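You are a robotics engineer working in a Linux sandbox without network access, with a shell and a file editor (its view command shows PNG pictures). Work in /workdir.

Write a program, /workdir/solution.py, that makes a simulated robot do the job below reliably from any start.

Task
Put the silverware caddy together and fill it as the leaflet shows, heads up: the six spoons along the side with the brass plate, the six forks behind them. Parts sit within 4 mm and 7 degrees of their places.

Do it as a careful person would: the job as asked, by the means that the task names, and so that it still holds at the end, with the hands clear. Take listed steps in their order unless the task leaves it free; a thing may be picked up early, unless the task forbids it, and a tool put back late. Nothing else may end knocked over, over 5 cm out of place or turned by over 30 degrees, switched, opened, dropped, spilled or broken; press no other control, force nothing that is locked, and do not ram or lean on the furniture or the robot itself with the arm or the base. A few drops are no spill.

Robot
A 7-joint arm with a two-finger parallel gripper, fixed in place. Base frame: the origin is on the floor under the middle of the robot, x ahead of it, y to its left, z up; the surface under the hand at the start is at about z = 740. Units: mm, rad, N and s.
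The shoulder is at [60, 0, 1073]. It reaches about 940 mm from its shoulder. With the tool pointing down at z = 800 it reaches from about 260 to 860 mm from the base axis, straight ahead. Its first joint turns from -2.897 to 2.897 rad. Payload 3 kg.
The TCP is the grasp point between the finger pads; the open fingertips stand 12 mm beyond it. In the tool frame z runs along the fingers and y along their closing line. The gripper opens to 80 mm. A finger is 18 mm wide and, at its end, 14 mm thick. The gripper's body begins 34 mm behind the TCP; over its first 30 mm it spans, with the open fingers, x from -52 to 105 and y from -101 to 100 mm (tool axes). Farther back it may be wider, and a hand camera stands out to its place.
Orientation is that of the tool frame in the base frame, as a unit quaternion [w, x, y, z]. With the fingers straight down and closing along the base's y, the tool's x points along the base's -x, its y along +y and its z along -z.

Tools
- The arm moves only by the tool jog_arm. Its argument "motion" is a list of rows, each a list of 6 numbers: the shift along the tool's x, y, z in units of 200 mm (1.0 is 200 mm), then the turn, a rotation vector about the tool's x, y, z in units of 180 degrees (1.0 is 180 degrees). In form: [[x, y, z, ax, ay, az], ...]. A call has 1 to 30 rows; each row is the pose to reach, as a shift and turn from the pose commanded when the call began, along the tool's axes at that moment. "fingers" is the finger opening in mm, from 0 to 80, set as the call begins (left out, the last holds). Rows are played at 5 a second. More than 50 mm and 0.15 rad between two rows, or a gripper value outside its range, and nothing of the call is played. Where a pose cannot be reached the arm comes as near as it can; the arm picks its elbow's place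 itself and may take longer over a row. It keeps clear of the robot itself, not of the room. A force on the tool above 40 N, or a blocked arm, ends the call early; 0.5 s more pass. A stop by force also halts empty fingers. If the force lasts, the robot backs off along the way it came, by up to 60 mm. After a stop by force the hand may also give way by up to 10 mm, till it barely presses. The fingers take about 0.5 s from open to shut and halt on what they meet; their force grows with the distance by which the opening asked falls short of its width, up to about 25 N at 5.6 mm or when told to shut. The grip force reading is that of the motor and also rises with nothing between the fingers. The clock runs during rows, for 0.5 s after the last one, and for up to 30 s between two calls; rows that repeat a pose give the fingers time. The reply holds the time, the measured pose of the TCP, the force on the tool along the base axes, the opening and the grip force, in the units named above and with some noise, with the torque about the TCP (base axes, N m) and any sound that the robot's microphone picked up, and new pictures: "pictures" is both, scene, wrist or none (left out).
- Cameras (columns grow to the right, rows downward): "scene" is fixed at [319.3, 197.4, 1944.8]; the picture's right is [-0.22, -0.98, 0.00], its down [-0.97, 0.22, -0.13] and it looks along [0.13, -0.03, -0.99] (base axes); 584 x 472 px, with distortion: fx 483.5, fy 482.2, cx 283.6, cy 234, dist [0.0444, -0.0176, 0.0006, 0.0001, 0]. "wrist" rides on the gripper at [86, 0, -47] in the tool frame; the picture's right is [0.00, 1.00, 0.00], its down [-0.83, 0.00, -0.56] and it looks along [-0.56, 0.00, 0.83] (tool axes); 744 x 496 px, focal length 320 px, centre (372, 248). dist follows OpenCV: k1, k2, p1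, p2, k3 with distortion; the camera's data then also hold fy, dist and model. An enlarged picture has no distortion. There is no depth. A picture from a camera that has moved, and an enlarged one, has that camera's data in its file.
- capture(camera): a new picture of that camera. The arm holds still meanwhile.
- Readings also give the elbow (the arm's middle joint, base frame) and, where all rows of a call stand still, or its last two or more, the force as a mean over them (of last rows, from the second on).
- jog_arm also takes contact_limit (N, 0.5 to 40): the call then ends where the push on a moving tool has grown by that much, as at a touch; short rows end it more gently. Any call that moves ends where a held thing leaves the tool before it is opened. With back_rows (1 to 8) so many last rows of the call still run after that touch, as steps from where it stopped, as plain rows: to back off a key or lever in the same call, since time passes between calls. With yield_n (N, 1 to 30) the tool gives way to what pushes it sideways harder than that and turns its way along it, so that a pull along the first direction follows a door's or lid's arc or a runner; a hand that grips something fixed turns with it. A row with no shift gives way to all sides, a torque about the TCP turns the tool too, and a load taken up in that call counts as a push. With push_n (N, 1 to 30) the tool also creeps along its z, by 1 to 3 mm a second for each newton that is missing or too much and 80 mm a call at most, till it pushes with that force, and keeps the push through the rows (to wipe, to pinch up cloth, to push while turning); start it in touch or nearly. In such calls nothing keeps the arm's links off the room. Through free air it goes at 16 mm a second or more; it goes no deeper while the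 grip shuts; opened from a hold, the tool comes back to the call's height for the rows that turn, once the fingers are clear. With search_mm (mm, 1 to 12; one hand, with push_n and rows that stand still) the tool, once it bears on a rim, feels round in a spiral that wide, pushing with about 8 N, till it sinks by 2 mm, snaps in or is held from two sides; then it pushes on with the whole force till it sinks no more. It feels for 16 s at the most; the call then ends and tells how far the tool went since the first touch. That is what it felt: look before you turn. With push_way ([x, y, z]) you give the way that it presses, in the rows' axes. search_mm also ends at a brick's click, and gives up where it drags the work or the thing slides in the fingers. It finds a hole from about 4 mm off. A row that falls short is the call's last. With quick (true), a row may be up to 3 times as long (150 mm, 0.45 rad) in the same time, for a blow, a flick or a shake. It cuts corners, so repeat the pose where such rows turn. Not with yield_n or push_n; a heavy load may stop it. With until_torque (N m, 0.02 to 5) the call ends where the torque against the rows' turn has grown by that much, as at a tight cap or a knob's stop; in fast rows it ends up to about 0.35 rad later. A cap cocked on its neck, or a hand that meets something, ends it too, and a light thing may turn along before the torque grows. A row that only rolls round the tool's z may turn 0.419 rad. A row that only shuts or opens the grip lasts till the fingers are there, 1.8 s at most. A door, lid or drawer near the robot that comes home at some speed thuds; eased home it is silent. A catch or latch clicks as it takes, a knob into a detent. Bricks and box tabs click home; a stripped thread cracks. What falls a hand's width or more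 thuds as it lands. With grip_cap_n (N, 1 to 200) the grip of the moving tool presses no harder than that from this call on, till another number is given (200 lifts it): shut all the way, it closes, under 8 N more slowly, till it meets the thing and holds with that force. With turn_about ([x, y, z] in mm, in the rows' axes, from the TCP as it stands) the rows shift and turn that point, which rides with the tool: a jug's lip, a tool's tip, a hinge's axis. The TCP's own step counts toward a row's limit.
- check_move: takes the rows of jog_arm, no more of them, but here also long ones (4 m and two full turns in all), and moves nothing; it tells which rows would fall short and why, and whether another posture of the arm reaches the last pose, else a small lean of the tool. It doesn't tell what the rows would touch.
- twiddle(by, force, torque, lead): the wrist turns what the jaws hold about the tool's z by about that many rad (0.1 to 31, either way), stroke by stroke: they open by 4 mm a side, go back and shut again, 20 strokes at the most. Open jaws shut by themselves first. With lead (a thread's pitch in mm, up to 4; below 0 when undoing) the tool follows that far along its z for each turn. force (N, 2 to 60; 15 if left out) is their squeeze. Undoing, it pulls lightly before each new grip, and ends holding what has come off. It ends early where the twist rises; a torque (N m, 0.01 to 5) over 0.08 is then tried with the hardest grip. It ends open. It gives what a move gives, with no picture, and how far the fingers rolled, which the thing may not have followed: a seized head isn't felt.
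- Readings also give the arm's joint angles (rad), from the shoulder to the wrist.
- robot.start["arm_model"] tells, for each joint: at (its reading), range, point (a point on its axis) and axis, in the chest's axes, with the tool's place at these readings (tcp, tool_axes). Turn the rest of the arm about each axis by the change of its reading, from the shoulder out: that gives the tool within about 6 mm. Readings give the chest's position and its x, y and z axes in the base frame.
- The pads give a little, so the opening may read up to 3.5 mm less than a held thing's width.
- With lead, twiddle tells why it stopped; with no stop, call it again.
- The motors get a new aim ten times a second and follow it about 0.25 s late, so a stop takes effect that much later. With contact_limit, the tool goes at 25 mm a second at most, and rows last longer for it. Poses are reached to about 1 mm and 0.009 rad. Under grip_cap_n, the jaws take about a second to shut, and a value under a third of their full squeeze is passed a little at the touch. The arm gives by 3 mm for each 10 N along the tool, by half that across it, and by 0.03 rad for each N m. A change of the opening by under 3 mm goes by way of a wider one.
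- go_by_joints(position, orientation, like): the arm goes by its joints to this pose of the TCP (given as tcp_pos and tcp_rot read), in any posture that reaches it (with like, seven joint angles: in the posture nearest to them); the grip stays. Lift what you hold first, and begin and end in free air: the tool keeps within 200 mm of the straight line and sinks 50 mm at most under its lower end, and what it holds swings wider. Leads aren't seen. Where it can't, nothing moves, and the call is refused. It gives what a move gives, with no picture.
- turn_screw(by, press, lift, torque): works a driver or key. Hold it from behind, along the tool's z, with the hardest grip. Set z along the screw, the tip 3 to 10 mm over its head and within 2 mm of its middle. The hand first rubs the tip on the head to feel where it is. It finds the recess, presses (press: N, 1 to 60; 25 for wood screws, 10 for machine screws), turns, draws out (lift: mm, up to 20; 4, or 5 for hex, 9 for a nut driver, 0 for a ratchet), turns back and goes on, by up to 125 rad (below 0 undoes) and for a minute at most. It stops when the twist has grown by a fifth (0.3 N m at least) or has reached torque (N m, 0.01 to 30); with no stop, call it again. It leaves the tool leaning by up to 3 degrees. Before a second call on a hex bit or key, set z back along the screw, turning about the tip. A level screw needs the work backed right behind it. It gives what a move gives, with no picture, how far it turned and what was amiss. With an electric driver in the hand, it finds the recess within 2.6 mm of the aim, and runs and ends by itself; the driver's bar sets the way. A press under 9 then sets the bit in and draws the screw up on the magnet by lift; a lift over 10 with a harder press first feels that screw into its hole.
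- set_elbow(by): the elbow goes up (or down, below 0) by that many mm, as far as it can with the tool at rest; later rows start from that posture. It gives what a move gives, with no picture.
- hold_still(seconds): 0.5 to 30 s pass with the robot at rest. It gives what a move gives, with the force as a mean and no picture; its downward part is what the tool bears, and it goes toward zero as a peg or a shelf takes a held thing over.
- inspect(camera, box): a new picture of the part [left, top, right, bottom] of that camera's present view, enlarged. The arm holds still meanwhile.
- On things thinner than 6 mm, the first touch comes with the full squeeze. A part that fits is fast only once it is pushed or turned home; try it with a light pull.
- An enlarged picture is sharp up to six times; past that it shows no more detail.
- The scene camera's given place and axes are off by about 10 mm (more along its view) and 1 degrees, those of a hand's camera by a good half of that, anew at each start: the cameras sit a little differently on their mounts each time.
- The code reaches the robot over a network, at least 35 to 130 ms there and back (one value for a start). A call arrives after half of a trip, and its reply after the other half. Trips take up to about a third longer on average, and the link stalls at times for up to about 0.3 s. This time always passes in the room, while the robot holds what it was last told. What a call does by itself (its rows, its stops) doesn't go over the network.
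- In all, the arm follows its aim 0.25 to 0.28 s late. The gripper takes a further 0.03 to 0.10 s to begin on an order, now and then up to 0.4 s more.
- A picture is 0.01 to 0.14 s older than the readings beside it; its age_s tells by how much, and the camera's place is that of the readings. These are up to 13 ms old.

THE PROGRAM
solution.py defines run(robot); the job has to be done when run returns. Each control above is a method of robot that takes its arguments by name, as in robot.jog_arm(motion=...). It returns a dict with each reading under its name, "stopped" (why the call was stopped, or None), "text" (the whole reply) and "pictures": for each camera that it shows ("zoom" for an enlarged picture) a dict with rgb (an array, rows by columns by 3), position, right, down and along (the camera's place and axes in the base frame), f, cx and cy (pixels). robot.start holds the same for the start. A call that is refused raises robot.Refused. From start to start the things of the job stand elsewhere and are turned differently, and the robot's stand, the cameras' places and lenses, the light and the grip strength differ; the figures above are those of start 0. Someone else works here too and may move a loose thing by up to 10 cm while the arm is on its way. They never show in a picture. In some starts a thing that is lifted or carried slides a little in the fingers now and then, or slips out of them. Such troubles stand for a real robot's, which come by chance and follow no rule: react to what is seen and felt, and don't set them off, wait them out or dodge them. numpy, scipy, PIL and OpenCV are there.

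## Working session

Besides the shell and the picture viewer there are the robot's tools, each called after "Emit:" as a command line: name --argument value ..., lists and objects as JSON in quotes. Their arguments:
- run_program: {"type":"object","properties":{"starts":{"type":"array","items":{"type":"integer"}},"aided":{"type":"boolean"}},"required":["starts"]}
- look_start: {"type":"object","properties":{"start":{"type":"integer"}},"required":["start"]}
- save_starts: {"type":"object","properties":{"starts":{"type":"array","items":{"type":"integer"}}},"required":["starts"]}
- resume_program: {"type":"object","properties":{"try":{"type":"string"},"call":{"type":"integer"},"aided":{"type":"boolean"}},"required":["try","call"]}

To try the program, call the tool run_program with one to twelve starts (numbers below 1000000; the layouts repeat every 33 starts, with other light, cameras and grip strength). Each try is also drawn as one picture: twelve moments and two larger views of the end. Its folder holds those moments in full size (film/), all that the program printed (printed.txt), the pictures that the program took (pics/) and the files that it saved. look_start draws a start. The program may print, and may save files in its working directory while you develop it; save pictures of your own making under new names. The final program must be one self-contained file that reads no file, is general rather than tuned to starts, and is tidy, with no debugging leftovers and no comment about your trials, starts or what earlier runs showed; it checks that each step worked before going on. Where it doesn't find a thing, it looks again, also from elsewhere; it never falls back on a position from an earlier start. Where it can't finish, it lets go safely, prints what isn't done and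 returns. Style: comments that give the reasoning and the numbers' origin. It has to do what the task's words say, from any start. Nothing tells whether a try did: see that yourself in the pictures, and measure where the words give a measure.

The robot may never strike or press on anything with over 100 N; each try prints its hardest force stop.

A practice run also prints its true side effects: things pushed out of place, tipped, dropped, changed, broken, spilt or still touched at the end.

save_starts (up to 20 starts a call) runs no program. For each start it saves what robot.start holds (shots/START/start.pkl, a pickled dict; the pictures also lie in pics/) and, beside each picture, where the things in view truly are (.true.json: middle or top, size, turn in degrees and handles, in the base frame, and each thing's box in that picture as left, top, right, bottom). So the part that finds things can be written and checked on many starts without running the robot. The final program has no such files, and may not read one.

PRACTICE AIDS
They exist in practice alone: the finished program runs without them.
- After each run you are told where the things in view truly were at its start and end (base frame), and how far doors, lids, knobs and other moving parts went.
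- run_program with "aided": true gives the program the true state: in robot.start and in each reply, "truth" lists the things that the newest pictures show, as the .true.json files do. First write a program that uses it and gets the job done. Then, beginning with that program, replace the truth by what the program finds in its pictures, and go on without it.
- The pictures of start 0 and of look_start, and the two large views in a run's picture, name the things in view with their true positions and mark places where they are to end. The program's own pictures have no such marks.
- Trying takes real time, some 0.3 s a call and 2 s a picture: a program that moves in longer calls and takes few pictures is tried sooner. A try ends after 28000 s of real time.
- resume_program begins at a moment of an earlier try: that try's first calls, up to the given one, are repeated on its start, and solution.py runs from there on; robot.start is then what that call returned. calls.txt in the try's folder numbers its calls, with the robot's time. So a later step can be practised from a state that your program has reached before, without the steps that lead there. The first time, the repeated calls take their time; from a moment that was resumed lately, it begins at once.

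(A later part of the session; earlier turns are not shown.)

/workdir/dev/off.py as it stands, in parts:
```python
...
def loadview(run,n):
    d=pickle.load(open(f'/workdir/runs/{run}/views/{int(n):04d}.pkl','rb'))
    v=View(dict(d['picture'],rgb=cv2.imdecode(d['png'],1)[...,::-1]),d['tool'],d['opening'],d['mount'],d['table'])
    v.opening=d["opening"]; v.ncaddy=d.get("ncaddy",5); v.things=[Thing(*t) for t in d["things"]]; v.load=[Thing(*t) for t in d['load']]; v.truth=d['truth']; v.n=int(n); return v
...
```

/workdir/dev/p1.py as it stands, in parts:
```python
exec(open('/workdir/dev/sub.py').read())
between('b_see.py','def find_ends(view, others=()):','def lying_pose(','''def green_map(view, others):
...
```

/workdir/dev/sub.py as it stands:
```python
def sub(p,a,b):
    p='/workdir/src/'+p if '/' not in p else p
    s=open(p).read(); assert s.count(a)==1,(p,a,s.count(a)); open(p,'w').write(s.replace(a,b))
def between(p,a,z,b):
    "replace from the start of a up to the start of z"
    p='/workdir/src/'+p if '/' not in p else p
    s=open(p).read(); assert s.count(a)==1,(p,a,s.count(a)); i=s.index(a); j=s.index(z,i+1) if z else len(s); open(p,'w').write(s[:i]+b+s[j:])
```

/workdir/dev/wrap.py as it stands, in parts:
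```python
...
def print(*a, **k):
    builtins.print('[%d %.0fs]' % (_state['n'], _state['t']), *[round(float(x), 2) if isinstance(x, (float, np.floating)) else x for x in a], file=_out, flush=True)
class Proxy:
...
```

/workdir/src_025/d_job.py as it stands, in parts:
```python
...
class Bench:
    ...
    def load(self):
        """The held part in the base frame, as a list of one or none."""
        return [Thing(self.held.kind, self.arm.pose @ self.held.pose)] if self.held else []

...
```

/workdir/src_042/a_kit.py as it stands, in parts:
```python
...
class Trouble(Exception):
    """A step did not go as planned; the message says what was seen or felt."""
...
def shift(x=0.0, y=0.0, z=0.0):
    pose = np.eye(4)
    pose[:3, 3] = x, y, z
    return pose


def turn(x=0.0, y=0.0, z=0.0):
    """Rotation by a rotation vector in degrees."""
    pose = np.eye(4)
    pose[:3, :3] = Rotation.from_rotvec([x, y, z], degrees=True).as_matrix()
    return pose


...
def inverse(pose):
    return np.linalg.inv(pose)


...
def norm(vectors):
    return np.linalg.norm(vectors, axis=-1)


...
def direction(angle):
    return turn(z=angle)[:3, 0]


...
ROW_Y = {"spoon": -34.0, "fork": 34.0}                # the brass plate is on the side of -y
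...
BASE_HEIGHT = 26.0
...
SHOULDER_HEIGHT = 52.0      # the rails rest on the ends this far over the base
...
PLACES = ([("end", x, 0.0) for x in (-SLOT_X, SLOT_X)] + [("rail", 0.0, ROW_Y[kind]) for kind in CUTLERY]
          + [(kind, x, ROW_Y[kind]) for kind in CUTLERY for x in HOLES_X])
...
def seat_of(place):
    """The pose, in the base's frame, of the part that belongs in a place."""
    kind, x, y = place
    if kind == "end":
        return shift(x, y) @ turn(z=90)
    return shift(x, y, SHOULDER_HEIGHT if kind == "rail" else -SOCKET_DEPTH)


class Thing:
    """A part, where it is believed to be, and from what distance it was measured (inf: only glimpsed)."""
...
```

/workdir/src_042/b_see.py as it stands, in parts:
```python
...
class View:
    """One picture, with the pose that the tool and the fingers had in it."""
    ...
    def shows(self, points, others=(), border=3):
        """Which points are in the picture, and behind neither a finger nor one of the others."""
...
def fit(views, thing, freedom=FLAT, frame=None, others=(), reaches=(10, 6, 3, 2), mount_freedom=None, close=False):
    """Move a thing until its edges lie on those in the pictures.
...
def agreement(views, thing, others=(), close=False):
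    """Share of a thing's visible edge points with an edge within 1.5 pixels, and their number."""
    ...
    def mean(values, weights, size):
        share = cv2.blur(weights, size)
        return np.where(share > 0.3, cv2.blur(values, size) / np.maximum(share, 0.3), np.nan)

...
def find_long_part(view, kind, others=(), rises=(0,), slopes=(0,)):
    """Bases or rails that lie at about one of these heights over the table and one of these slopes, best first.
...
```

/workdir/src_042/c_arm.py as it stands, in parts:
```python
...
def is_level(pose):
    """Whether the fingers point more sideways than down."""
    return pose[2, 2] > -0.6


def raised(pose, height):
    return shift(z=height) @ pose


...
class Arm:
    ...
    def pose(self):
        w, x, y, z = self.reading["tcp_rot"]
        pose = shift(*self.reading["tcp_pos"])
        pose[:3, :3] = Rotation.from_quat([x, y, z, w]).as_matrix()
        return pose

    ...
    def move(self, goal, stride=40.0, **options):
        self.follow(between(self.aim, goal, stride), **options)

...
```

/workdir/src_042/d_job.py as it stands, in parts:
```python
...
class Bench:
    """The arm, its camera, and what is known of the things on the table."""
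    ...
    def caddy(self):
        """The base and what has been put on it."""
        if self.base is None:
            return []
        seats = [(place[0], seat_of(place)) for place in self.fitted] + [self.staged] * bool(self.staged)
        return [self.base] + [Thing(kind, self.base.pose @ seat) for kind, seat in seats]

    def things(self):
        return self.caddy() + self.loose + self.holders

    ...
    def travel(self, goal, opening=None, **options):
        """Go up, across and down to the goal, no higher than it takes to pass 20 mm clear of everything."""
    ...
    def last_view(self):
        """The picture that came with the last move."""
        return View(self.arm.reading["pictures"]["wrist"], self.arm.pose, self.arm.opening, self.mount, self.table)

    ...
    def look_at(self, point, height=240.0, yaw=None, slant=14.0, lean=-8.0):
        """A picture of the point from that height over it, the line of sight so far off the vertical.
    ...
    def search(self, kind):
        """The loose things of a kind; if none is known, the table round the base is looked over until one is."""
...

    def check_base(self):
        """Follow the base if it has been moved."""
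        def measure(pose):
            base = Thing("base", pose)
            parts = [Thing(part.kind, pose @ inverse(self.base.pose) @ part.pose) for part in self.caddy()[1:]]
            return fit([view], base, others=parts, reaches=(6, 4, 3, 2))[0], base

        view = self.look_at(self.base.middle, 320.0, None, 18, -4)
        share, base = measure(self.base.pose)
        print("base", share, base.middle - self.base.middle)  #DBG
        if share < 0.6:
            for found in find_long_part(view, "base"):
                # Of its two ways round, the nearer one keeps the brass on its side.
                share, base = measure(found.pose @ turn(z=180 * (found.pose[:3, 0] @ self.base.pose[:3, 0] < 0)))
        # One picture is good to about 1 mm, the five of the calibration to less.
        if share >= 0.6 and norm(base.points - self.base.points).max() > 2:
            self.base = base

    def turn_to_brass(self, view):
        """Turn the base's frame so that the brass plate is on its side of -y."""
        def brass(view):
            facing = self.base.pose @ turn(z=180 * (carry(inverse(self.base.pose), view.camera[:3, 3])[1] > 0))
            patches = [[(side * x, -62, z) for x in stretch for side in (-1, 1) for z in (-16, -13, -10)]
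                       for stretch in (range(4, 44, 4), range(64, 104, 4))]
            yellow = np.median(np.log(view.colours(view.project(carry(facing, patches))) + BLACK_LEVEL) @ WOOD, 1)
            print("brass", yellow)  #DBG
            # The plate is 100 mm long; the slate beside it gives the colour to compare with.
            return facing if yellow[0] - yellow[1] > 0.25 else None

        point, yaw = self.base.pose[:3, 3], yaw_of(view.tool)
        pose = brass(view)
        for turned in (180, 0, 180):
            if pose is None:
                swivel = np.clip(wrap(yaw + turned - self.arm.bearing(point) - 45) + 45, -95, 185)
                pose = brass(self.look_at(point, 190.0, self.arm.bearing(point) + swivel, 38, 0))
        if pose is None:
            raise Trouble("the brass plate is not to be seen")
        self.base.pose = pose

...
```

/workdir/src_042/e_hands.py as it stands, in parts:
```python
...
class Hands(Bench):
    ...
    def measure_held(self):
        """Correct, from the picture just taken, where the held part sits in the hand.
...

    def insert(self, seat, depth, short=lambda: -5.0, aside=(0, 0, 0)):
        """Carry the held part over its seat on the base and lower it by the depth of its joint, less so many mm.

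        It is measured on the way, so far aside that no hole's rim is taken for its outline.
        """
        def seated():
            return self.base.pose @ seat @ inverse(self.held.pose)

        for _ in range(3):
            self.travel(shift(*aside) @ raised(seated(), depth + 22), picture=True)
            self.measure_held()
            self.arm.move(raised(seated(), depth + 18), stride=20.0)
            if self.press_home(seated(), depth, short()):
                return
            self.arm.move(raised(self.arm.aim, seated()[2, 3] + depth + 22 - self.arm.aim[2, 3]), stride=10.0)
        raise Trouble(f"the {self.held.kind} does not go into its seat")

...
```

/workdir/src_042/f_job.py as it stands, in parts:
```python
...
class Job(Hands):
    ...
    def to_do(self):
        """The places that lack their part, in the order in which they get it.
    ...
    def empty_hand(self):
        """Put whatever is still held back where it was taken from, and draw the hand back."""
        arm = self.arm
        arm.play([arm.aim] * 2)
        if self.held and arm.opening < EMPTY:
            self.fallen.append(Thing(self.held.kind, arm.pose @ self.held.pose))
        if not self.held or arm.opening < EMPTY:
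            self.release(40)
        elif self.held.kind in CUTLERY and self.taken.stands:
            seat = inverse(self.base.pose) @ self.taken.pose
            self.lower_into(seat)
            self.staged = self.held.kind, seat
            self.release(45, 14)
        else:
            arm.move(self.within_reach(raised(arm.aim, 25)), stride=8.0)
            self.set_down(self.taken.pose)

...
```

```bash
cd /workdir; cat dev/off.py | head -40; cat > dev/t43.py <<'E'
exec(open('/workdir/dev/off.py').read())
import glob, collections
rng=np.random.default_rng(0); R=collections.defaultdict(list)
for d in sorted(glob.glob('/workdir/runs/042_start*'))[int(sys.argv[1])::2]:
    for f in sorted(glob.glob(d+'/views/*.pkl')):
        p=pickle.load(open(f,'rb'))
        if not p['load']: continue
        rgb=cv2.imdecode(p['png'],1)[...,::-1]
        v=View(dict(p['picture'],rgb=rgb),p['tool'],p['opening'],p['mount'],p['table'])
        things=[Thing(*t) for t in p['things'][:p['ncaddy']]]; held=Thing(*p['load'][0])
        if np.linalg.norm((held.middle-things[0].middle)[:2])>165: continue
        def score(m):
            T=[Thing(t.kind,m@t.pose) for t in things]
            return agreement([v],T[0],T[1:]+[held])
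        s,n=score(np.eye(4)); m=shift(*rng.uniform(15,100)*direction(rng.uniform(0,360)))
        s2,n2=score(m)
        R[held.kind,is_level(p['tool'])].append((s,n,s2,n2))
for k,a in R.items():
    a=np.array(a); print(k,len(a),'share',np.percentile(a[:,0],[0,5,50]).round(2),'n',np.percentile(a[:,1],[0,5,50]),'moved',np.percentile(a[:,2],[50,90,100]).round(2))
E
python3 dev/t43.py 0 & python3 dev/t43.py 1; wait
```

```text
# offline helpers: loads the source parts into one namespace
import glob,pickle,sys,time
import numpy as np
for f in sorted(glob.glob('/workdir/src/*.py')): exec(compile(open(f).read(),f,'exec'))
np.set_printoptions(precision=2,suppress=True,linewidth=170)
def tpose(r):
    w,x,y,z=r['tcp_rot']; T=shift(*r['tcp_pos']); T[:3,:3]=Rotation.from_quat([x,y,z,w]).as_matrix(); return T
def loadlog(run): return pickle.load(open(f'/workdir/runs/{run}/log.pkl','rb'))
def wviews(L,mount=None): return [View(r['pictures']['wrist'],tpose(r),r['width'],NOMINAL_MOUNT if mount is None else mount,740) for r in L if 'tcp_pos' in r and 'wrist' in r.get('pictures',{})]
def alltruth(L):
    d={}
    for r in L:
        t=r.get('truth',[]); t=t['things'] if isinstance(t,dict) else t
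        for x in t: d[(x['name'],tuple(x['centre']))]=x
    return list(d.values())
def draw(view,things,scale=1,label=None):
    im=cv2.resize(np.clip(view.rgb,0,255).astype(np.uint8),None,fx=scale,fy=scale,interpolation=cv2.INTER_CUBIC)
    for t in things:
        P=[contour(view,s,t.pose)[0] for s in t.shape.solids]+[carry(t.pose,t.shape.rims[:,0])]
        col={'fork':(0,255,255),'spoon':(255,0,255)}.get(t.kind,(255,255,0))
        for p in view.project(np.vstack(P)):
            if abs(p).max()<3000: cv2.circle(im,tuple(int(round(v*16)) for v in (p+.5)*scale-.5),8,col,-1,cv2.LINE_AA,4)
    if label: cv2.putText(im,label,(4,14),0,.5,(0,255,0),1)
    return im
def sheet(ims,cols,name='/workdir/dev/m.png',scale=1):
    h=max(i.shape[0] for i in ims); w=max(i.shape[1] for i in ims)
    W=np.zeros((h*((len(ims)+cols-1)//cols),w*cols,3),np.uint8)
    for k,i in enumerate(ims): W[(k//cols)*h:(k//cols)*h+i.shape[0],(k%cols)*w:(k%cols)*w+i.shape[1]]=i
    cv2.imwrite(name,cv2.resize(W,None,fx=scale,fy=scale,interpolation=cv2.INTER_AREA)[...,::-1])
def loadview(run,n):
    d=pickle.load(open(f'/workdir/runs/{run}/views/{int(n):04d}.pkl','rb'))
    v=View(dict(d['picture'],rgb=cv2.imdecode(d['png'],1)[...,::-1]),d['tool'],d['opening'],d['mount'],d['table'])
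    v.opening=d["opening"]; v.ncaddy=d.get("ncaddy",5); v.things=[Thing(*t) for t in d["things"]]; v.load=[Thing(*t) for t in d['load']]; v.truth=d['truth']; v.n=int(n); return v
def viewlist(run): return sorted(int(f[-8:-4]) for f in glob.glob(f'/workdir/runs/{run}/views/*.pkl'))
('end', np.False_) 17 share [0.73 0.78 0.94] n [278.  324.4 386. ] moved [0.03 0.08 0.19]
('rail', np.False_) 12 share [0.29 0.54 0.97] n [40.  47.7 75.5] moved [0.05 0.16 0.18]
('fork', np.False_) 36 share [0.68 0.69 0.87] n [59.   64.25 91.  ] moved [0.06 0.18 0.74]
('spoon', np.False_) 36 share [0.64 0.83 0.94] n [ 69.    69.75 124.5 ] moved [0.05 0.19 0.72]
('fork', np.True_) 5 share [0.79 0.81 0.9 ] n [132.  133.6 145. ] moved [0.15 0.16 0.16]
('end', np.False_) 13 share [0.86 0.87 0.94] n [348.  348.6 385. ] moved [0.03 0.08 0.08]
('rail', np.False_) 12 share [0.41 0.57 0.93] n [45.   46.65 89.5 ] moved [0.04 0.15 0.19]
('fork', np.False_) 36 share [0.58 0.66 0.86] n [58.   64.75 97.5 ] moved [0.07 0.4  0.56]
('spoon', np.False_) 36 share [0.25 0.82 0.93] n [ 65.    72.75 125.  ] moved [0.06 0.25 0.5 ]
('fork', np.True_) 14 share [0.48 0.49 0.9 ] n [129.   140.05 188.5 ] moved [0.1  0.16 0.27]
('spoon', np.True_) 10 share [0.84 0.86 0.88] n [107.  112.4 155.5] moved [0.1  0.16 0.3 ]
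```

```bash
cd /workdir; python3 - <<'E'
exec(open('dev/sub.py').read())
sub('e_hands.py','''            self.measure_held()
            self.arm.move(raised(seated(), depth + 18), stride=20.0)
''','''            self.measure_held()
            if self.base_looks_moved():
                self.check_base()
                self.travel(raised(seated(), depth + 22))
            self.arm.move(raised(seated(), depth + 18), stride=20.0)
''')
sub('e_hands.py','''    def insert(self, seat, depth,''','''    def base_looks_moved(self):
        """Whether the picture just taken, with a part in the hand, shows the base's edges no better than by chance."""
        view = self.last_view()
        others = self.caddy()[1:] + [Thing(self.held.kind, view.tool @ self.held.pose)]
        share, count = agreement([view], self.base, others)
        print("base edges", share, count)  #DBG
        return count > 30 and share < 0.22

    def insert(self, seat, depth,''')
E
cat > dev/x9.py <<'E'
import random
_run = run; _Job = Job
def run(robot):
    global _t0, Job; _t0 = _time.time(); rng = random.Random()
    robot = Proxy(robot); b = _Job(robot); _state.update(job=b, spy=False); Job = lambda r: b
    full = b.to_do; b.to_do = lambda: full() if len(b.fitted) < 6 else []
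    insert = b.insert; when = [rng.choice([0, 1]), rng.choice([2, 3]), rng.choice([4, 5])]
    def f(*a, **k):
        if len(b.fitted) in when:
            when.remove(len(b.fitted)); d = rng.uniform(15, 100 if len(b.fitted) < 1 else 30) * direction(rng.uniform(0, 360)); t = rng.uniform(-8, 8)
            print('SHIFT', d, t); b.base = Thing('base', shift(*d) @ b.base.pose @ turn(z=t))
        return insert(*a, **k)
    b.insert = f
    try:
        _run(robot)
        builtins.print('left:', b.to_do(), 't', _state['t'])
    except Exception: print(traceback.format_exc()); builtins.print('EXC')
E
dev/build.sh dev/x9.py
```

```text
2068 solution.py
```

Emit:
run_program --starts '[218,219,241,242]' --aided true

```text
start 218: the program ran to its end; ended at 570 s after 197 calls; force stops 7, the hardest at 48 N; side effects: none; picture: runs/043_start218/film.png
truly, at the start (base frame, mm): slate caddy base middle [513.0, 462.0, 753.0], turned 159.0 degrees; pine tree end middle [335.0, 394.0, 813.0], turned -50.0 degrees; pine tree end middle [422.0, 261.0, 813.0], turned -78.0 degrees; caddy rail middle [287.0, 538.0, 746.0], turned 47.0 degrees; caddy rail middle [593.0, 251.0, 746.0], turned 45.0 degrees; bistro fork middle [212.0, 545.0, 747.0], turned -47.0 degrees; bistro fork middle [185.0, 587.0, 747.0], turned -46.0 degrees; bistro fork middle [155.0, 619.0, 747.0], turned -45.0 degrees; bistro fork middle [127.0, 656.0, 747.0], turned -46.0 degrees; bistro fork middle [85.0, 680.0, 747.0], turned -43.0 degrees; bistro fork middle [68.0, 767.0, 747.0], turned -41.0 degrees; bistro spoon middle [595.0, 182.0, 747.0], turned -46.0 degrees; bistro spoon middle [623.0, 138.0, 747.0], turned -43.0 degrees; bistro spoon middle [662.0, 108.0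, 747.0], turned -45.0 degrees; bistro spoon middle [688.0, 64.0, 747.0], turned -47.0 degrees; bistro spoon middle [723.0, 39.0, 747.0], turned -43.0 degrees
truly, at the end (base frame, mm): slate caddy base middle [513.0, 462.0, 753.0], turned 159.0 degrees; pine tree end middle [376.0, 516.0, 818.0], turned -112.0 degrees; pine tree end middle [649.0, 408.0, 818.0], turned -111.0 degrees; caddy rail middle [289.0, 540.0, 746.0], turned 47.0 degrees; caddy rail middle [500.0, 431.0, 824.0], turned -22.0 degrees; bistro fork middle [212.0, 545.0, 747.0], turned -47.0 degrees; bistro fork middle [185.0, 587.0, 747.0], turned -46.0 degrees; bistro fork middle [155.0, 619.0, 747.0], turned -45.0 degrees; bistro fork middle [127.0, 656.0, 747.0], turned -46.0 degrees; bistro fork middle [85.0, 680.0, 747.0], turned -43.0 degrees; bistro fork middle [68.0, 767.0, 747.0], turned -41.0 degrees; bistro spoon middle [595.0, 182.0, 747.0], turned -46.0 degrees; bistro spoon middle [623.0, 138.0, 747.0], turned -43.0 degrees; bistro spoon middle [662.0, 108.0, 747.0], turned -45.0 degrees; bistro spoon middle [688.0, 64.0, 747.0], turned -47.0 degrees; bistro spoon middle [723.0, 39.0, 747.0], turned -43.0 degrees
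left: [('rail', 0.0, -34.0), ('fork', -110.0, 34.0), ('fork', -66.0, 34.0), ('fork', -22.0, 34.0), ('fork', 22.0, 34.0), ('fork', 66.0, 34.0), ('fork', 110.0, 34.0), ('spoon', -110.0, -34.0), ('spoon', -66.0, -34.0), ('spoon', -22.0, -34.0), ('spoon', 22.0, -34.0), ('spoon', 66.0, -34.0), ('spoon', 110.0, -34.0)] t 569.8

start 219: the program ran to its end; ended at 1162 s after 249 calls; force stops 0; side effects: none; picture: runs/043_start219/film.png
truly, at the start (base frame, mm): slate caddy base middle [493.0, 591.0, 753.0], turned -41.0 degrees; pine tree end middle [336.0, 483.0, 813.0], turned -79.0 degrees; pine tree end middle [436.0, 397.0, 813.0], turned -22.0 degrees; caddy rail middle [313.0, 705.0, 746.0], turned 48.0 degrees; caddy rail middle [588.0, 396.0, 746.0], turned 44.0 degrees; bistro fork middle [212.0, 686.0, 747.0], turned -47.0 degrees; bistro fork middle [181.0, 726.0, 747.0], turned -43.0 degrees; bistro fork middle [155.0, 760.0, 747.0], turned -45.0 degrees; bistro fork middle [109.0, 775.0, 747.0], turned -47.0 degrees; bistro fork middle [96.0, 823.0, 747.0], turned -45.0 degrees; bistro fork middle [28.0, 851.0, 747.0], turned -43.0 degrees; bistro spoon middle [571.0, 295.0, 747.0], turned -43.0 degrees; bistro spoon middle [623.0, 280.0, 747.0], turned -43.0 degrees; bistro spoon middle [662.0, 249.0, 747.0], turned -45.0 degrees; bistro spoon middle [688.0, 206.0, 747.0], turned -47.0 degrees; bistro spoon middle [723.0, 180.0, 747.0], turned -43.0 degrees
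truly, at the end (base frame, mm): slate caddy base middle [494.0, 591.0, 753.0], turned -41.0 degrees; pine tree end middle [383.0, 688.0, 818.0], turned -131.0 degrees; pine tree end middle [605.0, 494.0, 818.0], turned 49.0 degrees; caddy rail middle [547.0, 600.0, 803.0], turned 144.0 degrees; caddy rail middle [525.0, 597.0, 814.0], turned 145.0 degrees; bistro fork middle [212.0, 686.0, 747.0], turned -47.0 degrees; bistro fork middle [181.0, 726.0, 747.0], turned -43.0 degrees; bistro fork middle [155.0, 760.0, 747.0], turned -45.0 degrees; bistro fork middle [109.0, 775.0, 747.0], turned -47.0 degrees; bistro fork middle [96.0, 823.0, 747.0], turned -45.0 degrees; bistro fork middle [28.0, 851.0, 747.0], turned -43.0 degrees; bistro spoon middle [571.0, 295.0, 747.0], turned -43.0 degrees; bistro spoon middle [623.0, 280.0, 747.0], turned -43.0 degrees; bistro spoon middle [662.0, 249.0, 747.0], turned -45.0 degrees; bistro spoon middle [688.0, 206.0, 747.0], turned -47.0 degrees; bistro spoon middle [723.0, 180.0, 747.0], turned -43.0 degrees
left: [('rail', 0.0, 34.0), ('rail', 0.0, -34.0), ('fork', -110.0, 34.0), ('fork', -66.0, 34.0), ('fork', -22.0, 34.0), ('fork', 22.0, 34.0), ('fork', 66.0, 34.0), ('fork', 110.0, 34.0), ('spoon', -110.0, -34.0), ('spoon', -66.0, -34.0), ('spoon', -22.0, -34.0), ('spoon', 22.0, -34.0), ('spoon', 66.0, -34.0), ('spoon', 110.0, -34.0)] t 1162.3

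start 241: the program ran to its end; ended at 380 s after 157 calls; force stops 0; side effects: none; picture: runs/043_start241/film.png
truly, at the start (base frame, mm): slate caddy base middle [464.0, 563.0, 753.0], turned -53.0 degrees; pine tree end middle [271.0, 523.0, 813.0], turned -54.0 degrees; pine tree end middle [325.0, 381.0, 813.0], turned -12.0 degrees; caddy rail middle [222.0, 622.0, 746.0], turned 46.0 degrees; caddy rail middle [519.0, 313.0, 746.0], turned 46.0 degrees; bistro fork middle [133.0, 614.0, 747.0], turned -47.0 degrees; bistro fork middle [110.0, 655.0, 747.0], turned -43.0 degrees; bistro fork middle [84.0, 689.0, 747.0], turned -45.0 degrees; bistro fork middle [45.0, 711.0, 747.0], turned -46.0 degrees; bistro fork middle [14.0, 751.0, 747.0], turned -43.0 degrees; bistro fork middle [1.0, 842.0, 747.0], turned -57.0 degrees; bistro spoon middle [518.0, 235.0, 747.0], turned -46.0 degrees; bistro spoon middle [552.0, 209.0, 747.0], turned -43.0 degrees; bistro spoon middle [591.0, 179.0, 747.0], turned -45.0 degrees; bistro spoon middle [618.0, 135.0, 747.0], turned -46.0 degrees; bistro spoon middle [652.0, 109.0, 747.0], turned -43.0 degrees
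truly, at the end (base frame, mm): slate caddy base middle [464.0, 563.0, 753.0], turned -53.0 degrees; pine tree end middle [376.0, 680.0, 818.0], turned -143.0 degrees; pine tree end middle [554.0, 446.0, 818.0], turned 37.0 degrees; caddy rail middle [492.0, 583.0, 824.0], turned 127.0 degrees; caddy rail middle [541.0, 636.0, 746.0], turned 137.0 degrees; bistro fork middle [133.0, 614.0, 747.0], turned -47.0 degrees; bistro fork middle [110.0, 655.0, 747.0], turned -43.0 degrees; bistro fork middle [84.0, 689.0, 747.0], turned -45.0 degrees; bistro fork middle [45.0, 711.0, 747.0], turned -46.0 degrees; bistro fork middle [14.0, 751.0, 747.0], turned -43.0 degrees; bistro fork middle [1.0, 842.0, 747.0], turned -57.0 degrees; bistro spoon middle [518.0, 235.0, 747.0], turned -46.0 degrees; bistro spoon middle [552.0, 209.0, 747.0], turned -43.0 degrees; bistro spoon middle [591.0, 179.0, 747.0], turned -45.0 degrees; bistro spoon middle [618.0, 135.0, 747.0], turned -46.0 degrees; bistro spoon middle [652.0, 109.0, 747.0], turned -43.0 degrees
left: [('rail', 0.0, -34.0), ('fork', -110.0, 34.0), ('fork', -66.0, 34.0), ('fork', -22.0, 34.0), ('fork', 22.0, 34.0), ('fork', 66.0, 34.0), ('fork', 110.0, 34.0), ('spoon', -110.0, -34.0), ('spoon', -66.0, -34.0), ('spoon', -22.0, -34.0), ('spoon', 22.0, -34.0), ('spoon', 66.0, -34.0), ('spoon', 110.0, -34.0)] t 379.5

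start 242: the program ran to its end; ended at 760 s after 202 calls; force stops 1, the hardest at 40 N; side effects: none; picture: runs/043_start242/film.png
truly, at the start (base frame, mm): slate caddy base middle [450.0, 409.0, 753.0], turned 150.0 degrees; pine tree end middle [252.0, 344.0, 813.0], turned -59.0 degrees; pine tree end middle [399.0, 244.0, 813.0], turned -38.0 degrees; caddy rail middle [310.0, 567.0, 746.0], turned 45.0 degrees; caddy rail middle [570.0, 224.0, 746.0], turned 43.0 degrees; bistro fork middle [186.0, 519.0, 747.0], turned -47.0 degrees; bistro fork middle [145.0, 549.0, 747.0], turned -43.0 degrees; bistro fork middle [120.0, 583.0, 747.0], turned -45.0 degrees; bistro fork middle [87.0, 611.0, 747.0], turned -44.0 degrees; bistro fork middle [37.0, 631.0, 747.0], turned -43.0 degrees; bistro fork middle [56.0, 752.0, 747.0], turned -42.0 degrees; bistro spoon middle [553.0, 129.0, 747.0], turned -47.0 degrees; bistro spoon middle [587.0, 103.0, 747.0], turned -43.0 degrees; bistro spoon middle [627.0, 72.0, 747.0], turned -45.0 degrees; bistro spoon middle [653.0, 29.0, 747.0], turned -47.0 degrees; bistro spoon middle [687.0, 3.0, 747.0], turned -43.0 degrees
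truly, at the end (base frame, mm): slate caddy base middle [450.0, 409.0, 753.0], turned 150.0 degrees; pine tree end middle [323.0, 482.0, 818.0], turned -119.0 degrees; pine tree end middle [579.0, 336.0, 818.0], turned -120.0 degrees; caddy rail middle [487.0, 427.0, 811.0], turned 151.0 degrees; caddy rail middle [435.0, 379.0, 824.0], turned 150.0 degrees; bistro fork middle [186.0, 519.0, 747.0], turned -47.0 degrees; bistro fork middle [145.0, 549.0, 747.0], turned -43.0 degrees; bistro fork middle [120.0, 583.0, 747.0], turned -45.0 degrees; bistro fork middle [87.0, 611.0, 747.0], turned -44.0 degrees; bistro fork middle [37.0, 631.0, 747.0], turned -43.0 degrees; bistro fork middle [56.0, 752.0, 747.0], turned -42.0 degrees; bistro spoon middle [553.0, 129.0, 747.0], turned -47.0 degrees; bistro spoon middle [587.0, 103.0, 747.0], turned -43.0 degrees; bistro spoon middle [627.0, 72.0, 747.0], turned -45.0 degrees; bistro spoon middle [653.0, 29.0, 747.0], turned -47.0 degrees; bistro spoon middle [687.0, 3.0, 747.0], turned -43.0 degrees
left: [('rail', 0.0, -34.0), ('fork', -110.0, 34.0), ('fork', -66.0, 34.0), ('fork', -22.0, 34.0), ('fork', 22.0, 34.0), ('fork', 66.0, 34.0), ('fork', 110.0, 34.0), ('spoon', -110.0, -34.0), ('spoon', -66.0, -34.0), ('spoon', -22.0, -34.0), ('spoon', 22.0, -34.0), ('spoon', 66.0, -34.0), ('spoon', 110.0, -34.0)] t 760.2
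```

```bash
cd /workdir; for s in 218 219 241 242; do echo == $s; grep -E "SHIFT|Trouble|Traceback|base|FITTED|held|stop|search|confirm" runs/043_start$s/out.txt | cut -c1-150 | head -34; done
```

```text
== 218
[20 82s] held end 2 0.94 [-1.2  -0.35  1.78] [-0.7   0.41 -0.05] [-0.56  0.75  1.78]
[20 82s] SHIFT [-24.85  96.56   0.  ] -5.97
[21 86s] held end 2 0.97 [ 0.23 -0.26 -0.04] [-0.44 -0.27 -0.13] [-0.19  0.43 -0.05]
[21 86s] base edges 0.01 386
[22 89s] base 0.09 [4.93 4.06 0.  ]
[29 101s] stop end -5.0 [-0.23 -0.06 -0.8 ] [-0.05, 0.0, 0.01]
[32 106s] confirm ('end', -147.0, 0.0) 0.94 [-0.48  0.16  0.  ]
[32 106s] FITTED ('end', -147.0, 0.0) [('end', [649.0, 408.0, 818.0], -111.0, 0)] [649.52 408.19 818.3 ] 158.6 real 137 cpu 25
[40 131s] held end 2 0.98 [-0.93 -0.15  1.28] [-0.05  0.42 -0.13] [-0.26 -0.07  1.29]
[41 134s] held end 2 0.97 [ 0.42 -0.23 -0.49] [-0.16 -0.18 -0.05] [ 0.13  0.02 -0.49]
[41 134s] base edges 0.99 386
[44 140s] stop end -5.0 [-0.27  0.51 -0.41] [0.04, 0.03, 0.01]
[47 145s] confirm ('end', 147.0, 0.0) 0.58 [0.31 0.82 0.  ]
[47 145s] FITTED ('end', 147.0, 0.0) [('end', [376.0, 516.0, 818.0], -111.0, 0)] [375.79 515.45 818.3 ] 158.6 real 187 cpu 32
[54 171s] held rail 2 0.89 [ 0.3  -0.22  0.19] [ 0.05 -0.56  0.2 ] [ 0.15 -0.31 -0.03]
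[54 171s] base edges 0.99 165
[61 179s] stop rail -5.0 [ 0.04  0.11 -0.2 ] [0.01, 0.02, 0.0]
[64 186s] confirm ('rail', 0.0, 34.0) 0.98 [-0.71  0.41  0.  ]
[64 186s] FITTED ('rail', 0.0, 34.0) [('rail', [500.0, 430.0, 824.0], -22.0, 0)] [500.25 430.16 824.3 ] 158.6 real 240 cpu 42
[70 206s] SHIFT [-25.    -9.42   0.  ] 6.22
[71 211s] held rail 57 0.16 [ 1.3  -0.2   9.96] [ 0.02 22.72 -0.08] [11.25 -0.14 30.08]
[71 211s] base edges 0.0 80
[72 220s] base 0.04 [-3.76  0.09  0.  ]
[80 231s] stop rail -5.0 [-0.63  0.97 20.  ] [0.08, 0.26, 0.04]
[81 246s] search [-7.83  5.27 19.9 ]
[83 249s] held rail 57 0.07 [-1.37  0.02  8.53] [ 0.09 -2.87  0.23] [-2.03 -0.23  5.76]
[83 249s] base edges 0.12 80
[84 257s] base 0.14 [44.37 -7.39  0.  ]
[88 267s] stop rail -5.0 [ 0.67  0.07 21.8 ] [0.06, 0.24, -0.02]
[89 283s] search [-7.93  2.17 19.3 ]
[91 287s] held rail 57 0.13 [-0.64  0.1   6.74] [-1.39 30.92 -0.73] [14.75  1.41 32.92]
[91 287s] base edges 0.1 80
[92 295s] base 0.14 [44.57 -7.76  0.  ]
[96 305s] stop rail -5.0 [ 0.17  0.07 20.4 ] [0.0, 0.04, 0.02]
== 219
[18 70s] held end 2 0.95 [-0.85  0.22  3.11] [-0.02  0.84  0.11] [0.46 0.26 3.1 ]
[18 70s] SHIFT [ -6.42 -58.43   0.  ] -0.02
[19 73s] held end 2 0.95 [0.2  0.19 1.72] [0.12 0.29 0.09] [ 0.66 -0.    1.72]
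[19 73s] base edges 0.01 368
[20 76s] base 0.08 [ 0.76 -3.61  0.  ]
[26 88s] stop end -5.0 [ 0.09 -0.03 -0.5 ] [-0.02, 0.0, 0.01]
[29 93s] confirm ('end', -147.0, 0.0) 0.79 [-0.43 -0.21  0.  ]
[29 93s] FITTED ('end', -147.0, 0.0) [('end', [383.0, 688.0, 818.0], -131.0, 0)] [382.67 688.27 818.3 ] -40.97 real 121 cpu 23
[39 118s] held end 2 0.96 [-0.33  0.19  1.84] [0.1  0.1  0.05] [-0.18  0.04  1.84]
[40 121s] held end 2 0.97 [ 1.23 -0.05 -0.21] [-0.19 -0.54 -0.07] [ 0.38  0.25 -0.22]
[40 121s] base edges 0.41 391
[43 125s] stop end -5.0 [ 1.01  0.39 15.3 ] [-0.05, -0.01, 0.01]
[46 129s] stop end -5.0 [ 0.61 -0.81 14.5 ] [-0.06, 0.05, -0.01]
[51 134s] stop end -5.0 [-0.39 -0.01 14.1 ] [-0.05, 0.0, -0.02]
[54 137s] stop end -5.0 [ 0.51  0.99 15.3 ] [-0.01, 0.0, -0.03]
[57 141s] stop end -5.0 [-0.19 -0.51 14.2 ] [-0.06, 0.0, -0.01]
[58 157s] search [ 0.71 -0.61 -0.4 ]
[61 162s] confirm ('end', 147.0, 0.0) 0.8 [-0.16 -0.72  0.  ]
[61 162s] FITTED ('end', 147.0, 0.0) [('end', [604.0, 495.0, 818.0], 48.0, 0)] [604.65 495.49 818.3 ] -40.97 real 223 cpu 29
[69 183s] SHIFT [  9.12 -26.73   0.  ] 6.61
[70 189s] held rail 2 0.88 [0.56 0.26 0.26] [-0.34 -0.61  0.19] [ 0.41  0.12 -0.44]
[70 189s] base edges 0.03 130
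[71 194s] base 0.13 [11.9  -5.63  0.  ]
[78 208s] stop rail -5.0 [0.21 0.18 9.4 ] [-0.1, -0.07, 0.0]
[79 213s] search [ 2.91 -0.42  3.1 ]
[81 217s] held rail 2 0.77 [-2.02  0.14  1.26] [-0.31 11.57  0.08] [ 2.26  0.17 14.1 ]
[81 217s] base edges 0.0 62
[82 222s] base 0.09 [4.24 3.91 0.  ]
[89 236s] stop rail -5.0 [0.97 1.14 2.67] [-0.06, -0.12, -0.01]
[90 254s] search [4.47 4.74 1.57]
[93 262s] confirm ('rail', 0.0, 34.0) 0.21 [ 0.98 -0.35  0.  ]
[93 262s] Trouble: the rail is not to be seen in its place.
[100 275s] base 0.16 [ 3.45 -0.94  0.  ]
[110 310s] Trouble: the move was stopped in row 7: the held thing left the tool.
== 241
[19 72s] held end 2 0.97 [-1.52 -0.08  2.29] [0.44 0.54 0.07] [-0.68 -0.77  2.28]
[19 72s] SHIFT [ 17.42 -55.74   0.  ] -1.18
[20 77s] held end 2 0.96 [ 0.36 -0.18  0.01] [ 0.13 -0.4  -0.12] [-0.27 -0.38  0.01]
[20 77s] base edges 0.05 363
[21 80s] base 0.11 [-1.95  2.41  0.  ]
[29 93s] stop end -5.0 [ 0.24  0.01 -0.4 ] [0.03, 0.04, 0.01]
[32 99s] confirm ('end', -147.0, 0.0) 0.9 [0.37 0.25 0.  ]
[32 99s] FITTED ('end', -147.0, 0.0) [('end', [376.0, 680.0, 818.0], -142.0, 0)] [375.05 680.   818.2 ] -52.52 real 130 cpu 25
[40 121s] held end 2 0.96 [ 0.01 -0.15  1.58] [ 0.57  0.16 -0.02] [ 0.27 -1.04  1.58]
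[41 125s] held end 2 0.95 [ 0.82 -0.19  0.46] [ 0.19 -0.2  -0.25] [ 0.52 -0.49  0.46]
[41 125s] base edges 0.93 386
[45 131s] stop end -5.0 [0.09 0.68 0.01] [-0.11, -0.03, -0.05]
[48 136s] confirm ('end', 147.0, 0.0) 0.84 [-0.03 -0.28  0.  ]
[48 136s] FITTED ('end', 147.0, 0.0) [('end', [554.0, 447.0, 818.0], 37.0, 0)] [553.95 446.69 818.2 ] -52.52 real 181 cpu 31
[56 160s] SHIFT [23.91 12.64  0.  ] 3.67
[57 166s] held rail 2 0.91 [-0.42 -0.05  0.64] [ 0.02 -0.55 -0.17] [-0.55  0.01  0.41]
[57 166s] base edges 0.02 168
[58 171s] base 0.06 [ 5.92 -0.59  0.  ]
[66 186s] stop rail -5.0 [-0.68 -0.38 -4.6 ] [0.24, 0.29, 0.04]
[69 193s] confirm ('rail', 0.0, 34.0) 0.13 [0.67 0.34 0.  ]
[69 193s] Trouble: the rail is not to be seen in its place.
[76 205s] base 0.12 [ 4.12 -5.43  0.  ]
[84 234s] held rail 2 0.87 [ 0.3  -0.13  0.61] [-0.21 -0.45 -0.03] [ 0.19 -0.07  0.6 ]
[84 234s] base edges 0.98 154
[91 242s] stop rail -5.0 [-0.33  0.9  -0.1 ] [0.11, 0.09, 0.04]
[94 249s] confirm ('rail', 0.0, 34.0) 0.83 [0.61 0.29 0.  ]
[94 249s] FITTED ('rail', 0.0, 34.0) [('rail', [492.0, 583.0, 824.0], 127.0, 0)] [492.19 583.24 824.2 ] -52.49 real 333 cpu 54
[95 252s] Trouble: there is no room for the hand at the rail.
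[102 266s] base 0.87 [-0.37  0.49  0.  ]
[103 268s] Trouble: there is no room for the hand at the rail.
[110 283s] base 0.88 [-0.2   0.17  0.  ]
[111 285s] Trouble: there is no room for the hand at the rail.
[118 300s] base 0.89 [-0.15  0.26  0.  ]
[119 302s] Trouble: there is no room for the hand at the rail.
== 242
[19 80s] held end 2 0.91 [-0.75  0.29  1.8 ] [-0.56  0.66 -0.22] [0.28 1.17 1.79]
[20 85s] held end 2 0.98 [ 1.15  0.25 -0.61] [-0.58 -0.22 -0.38] [ 0.8   1.16 -0.61]
[20 85s] base edges 0.98 402
[26 92s] stop end -5.0 [ 0.44  0.17 -0.5 ] [0.0, -0.03, 0.01]
[29 98s] confirm ('end', -147.0, 0.0) 0.92 [ 0.39 -0.29  0.  ]
[29 98s] FITTED ('end', -147.0, 0.0) [('end', [578.0, 335.0, 818.0], -120.0, 0)] [577.46 335.49 818.4 ] 150.12 real 119 cpu 23
[38 131s] held end 2 0.79 [-0.53  0.04  0.92] [-0.22  0.37 -0.22] [0.06 0.39 0.92]
[38 131s] SHIFT [ 19.13 -14.28   0.  ] -7.03
[39 134s] held end 2 0.9 [ 1.22  0.13 -1.09] [ 0.13 -0.36  0.05] [ 0.64 -0.07 -1.1 ]
[39 134s] base edges 0.05 381
[40 138s] base 0.42 [-3.37  6.25  0.  ]
[45 148s] stop end -5.0 [-0.02 -0.05 -0.1 ] [0.01, 0.0, 0.0]
[48 152s] confirm ('end', 147.0, 0.0) 0.88 [-0.71 -0.56  0.  ]
[48 152s] FITTED ('end', 147.0, 0.0) [('end', [322.0, 482.0, 818.0], -120.0, 0)] [323.   482.75 818.4 ] 150.1 real 190 cpu 32
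[55 180s] held rail 2 0.89 [-1.39  0.24 -0.22] [ 0.67 -0.58  0.2 ] [-1.53  0.04 -0.33]
[55 180s] base edges 0.67 168
[60 187s] stop rail -5.0 [ 0.33 -0.69 -0.4 ] [0.0, -0.04, 0.02]
[63 195s] confirm ('rail', 0.0, 34.0) 0.87 [-0.96 -0.21  0.  ]
[63 195s] FITTED ('rail', 0.0, 34.0) [('rail', [433.0, 380.0, 824.0], 150.0, 0)] [433.48 379.99 824.4 ] 150.1 real 246 cpu 42
[69 215s] SHIFT [  8.44 -12.75   0.  ] 5.93
[70 221s] held rail 2 0.82 [ 0.78 -0.04 -1.24] [-1.71 -9.92  0.13] [-2.19  0.57  5.99]
[70 221s] base edges 0.05 80
[71 226s] base 0.32 [2.1  6.32 0.  ]
[72 233s] Trouble: the move was stopped in row 22: the force on the tool passed its limit at 40 N (the readings are from after the stop).
[82 257s] base 0.6 [6.37 3.67 0.  ]
[89 282s] held rail 2 0.93 [ 0.21  0.38 -0.09] [ 1.25 -0.17  0.32] [0.16 0.37 0.08]
[89 282s] base edges 0.13 60
[90 287s] base 0.33 [-2.25  1.35  0.  ]
[94 299s] stop rail -5.0 [0.04 0.08 5.9 ] [0.03, 0.06, 0.01]
[95 308s] search [  5.04  -3.82 -27.4 ]
[98 316s] confirm ('rail', 0.0, -34.0) 0.17 [-0.68  0.37  0.  ]
[98 316s] Trouble: the rail is not to be seen in its place.
[105 326s] base 0.46 [-3.43  1.49  0.  ]
[115 387s] Trouble: no loose rail is to be seen.
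```

```bash
cd /workdir; python3 - <<'E'
exec(open('dev/sub.py').read())
between('d_job.py','    def check_base(self):','    def turn_to_brass','''    def check_base(self):
        """Follow the base if it has been moved."""
        def measure(pose):
            # Of its two ways round, the nearer one keeps the brass on its side.
            base = Thing("base", pose @ turn(z=180 * (pose[:3, 0] @ self.base.pose[:3, 0] < 0)))
            parts = [Thing(part.kind, base.pose @ inverse(self.base.pose) @ part.pose) for part in self.caddy()[1:]]
            return fit([view], base, others=parts + self.in_hand(), reaches=(6, 4, 3, 2))[0], base

        view = self.look_at(self.base.middle, 320.0, None, 18, -4)
        tries = [measure(self.base.pose)]
        print("base", tries[0][0], tries[0][1].middle - self.base.middle)  #DBG
        if tries[0][0] < 0.75:
            tries += [measure(base.pose) for base in find_long_part(view, "base", self.in_hand())]
            # Rails on the ends hide much of the base, but also show where it is.
            for rail in find_long_part(view, "rail", self.in_hand(), [BASE_HEIGHT + SHOULDER_HEIGHT]):
                tries += [measure(rail.pose @ shift(0, y, -SHOULDER_HEIGHT)) for y in ROW_Y.values()]
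        share, base = max(tries, key=lambda pair: pair[0])
        print("base then", len(tries), share, base.middle - self.base.middle)  #DBG
        # One picture is good to about 1 mm, the five of the calibration to less.
        if share >= 0.65 and norm(base.points - self.base.points).max() > 2:
            self.base = base

''')
sub('d_job.py','''    def things(self):
''','''    def in_hand(self):
        return [Thing(self.held.kind, self.arm.pose @ self.held.pose)] if self.held else []

    def things(self):
''')
between('e_hands.py','    def base_looks_moved(self):','    def insert(','''    def base_looks_moved(self):
        """Whether the picture just taken matches the base's edges no better than by chance, which is one in seven."""
        share, count = agreement([self.last_view()], self.base, self.caddy()[1:] + self.in_hand())
        print("base edges", share, count)  #DBG
        return count > 30 and share < 0.15

''')
sub('e_hands.py','''            if self.base_looks_moved():
                self.check_base()
''','''            if self.base_looks_moved():
                # A rail hides too much; it has to be put back before the base can be found again.
                if self.held.kind == "rail":
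                    raise Trouble("the base has been moved")
                self.check_base()
''')
sub('f_job.py','''            self.fallen.append(Thing(self.held.kind, arm.pose @ self.held.pose))
''','''            self.fallen += self.in_hand()
''')
E
cat > dev/t44.py <<'E'
exec(open('/workdir/dev/off.py').read())
import glob, collections, re, builtins
rng=np.random.default_rng(0); R=collections.defaultdict(list)
_p=print; print=lambda *a,**k:None
for d in sorted(glob.glob('/workdir/runs/042_start*'))[int(sys.argv[1])::2]:
    run=d.split('/')[-1]; L=open(d+'/out.txt').read().splitlines()
    ns=sorted({int(l[1:].split()[0]) for l in L if '] confirm' in l or '] stock' in l})
    for n in ns[:4]+ns[4::4]:
        v=loadview(run,n); things=v.things[:v.ncaddy]
        if v.shows(things[0].points).mean()<0.6: continue
        b=Bench.__new__(Bench); b.held=None; b.staged=None
        truth=things[0].pose
        fitted=[min(PLACES,key=lambda p:norm((truth@seat_of(p))[:3,3]-t.pose[:3,3])) for t in things[1:]]
        l=[l for l in L if l.startswith('[%d '%n) and 'FITTED' in l]
        if l: fitted=list({*fitted, eval(re.search(r"FITTED (\(.*?\))",l[0])[1])})
        b.fitted=fitted; b.look_at=lambda *a:v
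        for moved in (0,1):
            b.base=Thing('base',shift(*moved*rng.uniform(10,100)*direction(rng.uniform(0,360)))@truth@turn(z=moved*rng.uniform(-15,15)))
            t=time.time(); b.check_base()
            R[moved,min(len(fitted),5)].append(round(norm(b.base.points-things[0].points).max(),1))
for k in sorted(R): _p(k,[float(x) for x in R[k]])
E
python3 dev/t44.py 0 & python3 dev/t44.py 1; wait
```

```text
(0, 1) [0.0, 0.0, 0.0, 0.0, 0.0, 0.0]
(0, 2) [0.0, 0.0, 0.0, 0.0, 2.9, 0.0]
(0, 3) [0.0, 0.0, 0.0, 0.0, 0.0, 0.0]
(0, 4) [0.0, 0.0, 0.0, 0.0, 0.0, 0.0]
(0, 5) [0.0, 0.0, 0.0, 0.0, 0.0, 67.9, 0.0, 0.0, 0.0, 68.2, 0.0, 0.0, 0.0, 0.0, 0.0, 0.0, 0.0, 0.0, 0.0, 0.0, 0.0, 68.9, 0.0, 0.0]
(1, 1) [0.7, 61.5, 0.7, 1.2, 0.6, 0.5]
(1, 2) [125.8, 120.8, 0.5, 85.8, 2.9, 92.1]
(1, 3) [0.5, 0.5, 0.3, 0.7, 0.4, 0.2]
(1, 4) [0.6, 0.6, 0.2, 0.6, 1.1, 0.5]
(1, 5) [0.4, 0.5, 58.6, 101.2, 0.8, 67.9, 114.6, 123.2, 0.4, 68.2, 55.1, 81.4, 68.2, 0.6, 1.0, 1.0, 0.4, 68.1, 77.0, 123.7, 0.4, 68.9, 118.2, 95.1]
(0, 1) [0.0, 0.0, 0.0, 0.0, 0.0, 0.0]
(0, 2) [0.0, 0.0, 0.0, 0.0, 0.0, 0.0]
(0, 3) [0.0, 0.0, 0.0, 0.0, 0.0, 0.0]
(0, 4) [0.0, 0.0, 0.0, 0.0, 0.0, 0.0]
(0, 5) [0.0, 0.0, 0.0, 0.0, 0.0, 68.2, 0.0, 0.0, 67.8, 0.0, 0.0, 0.0, 0.0, 0.0, 0.0, 0.0, 68.5, 68.3, 0.0, 0.0, 0.0, 2.7, 0.0, 0.0]
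(1, 1) [0.3, 62.3, 0.7, 0.5, 84.9, 1.2]
(1, 2) [0.4, 1.0, 88.9, 0.6, 55.0, 92.8]
(1, 3) [0.3, 0.5, 0.3, 0.8, 0.5, 0.5]
(1, 4) [0.6, 1.0, 1.2, 0.6, 0.7, 0.9]
(1, 5) [0.6, 0.3, 58.5, 96.6, 67.7, 68.2, 114.5, 124.0, 67.8, 0.6, 55.7, 82.6, 0.7, 0.3, 100.5, 64.4, 68.5, 68.3, 76.5, 122.4, 0.6, 2.7, 117.5, 95.7]
```

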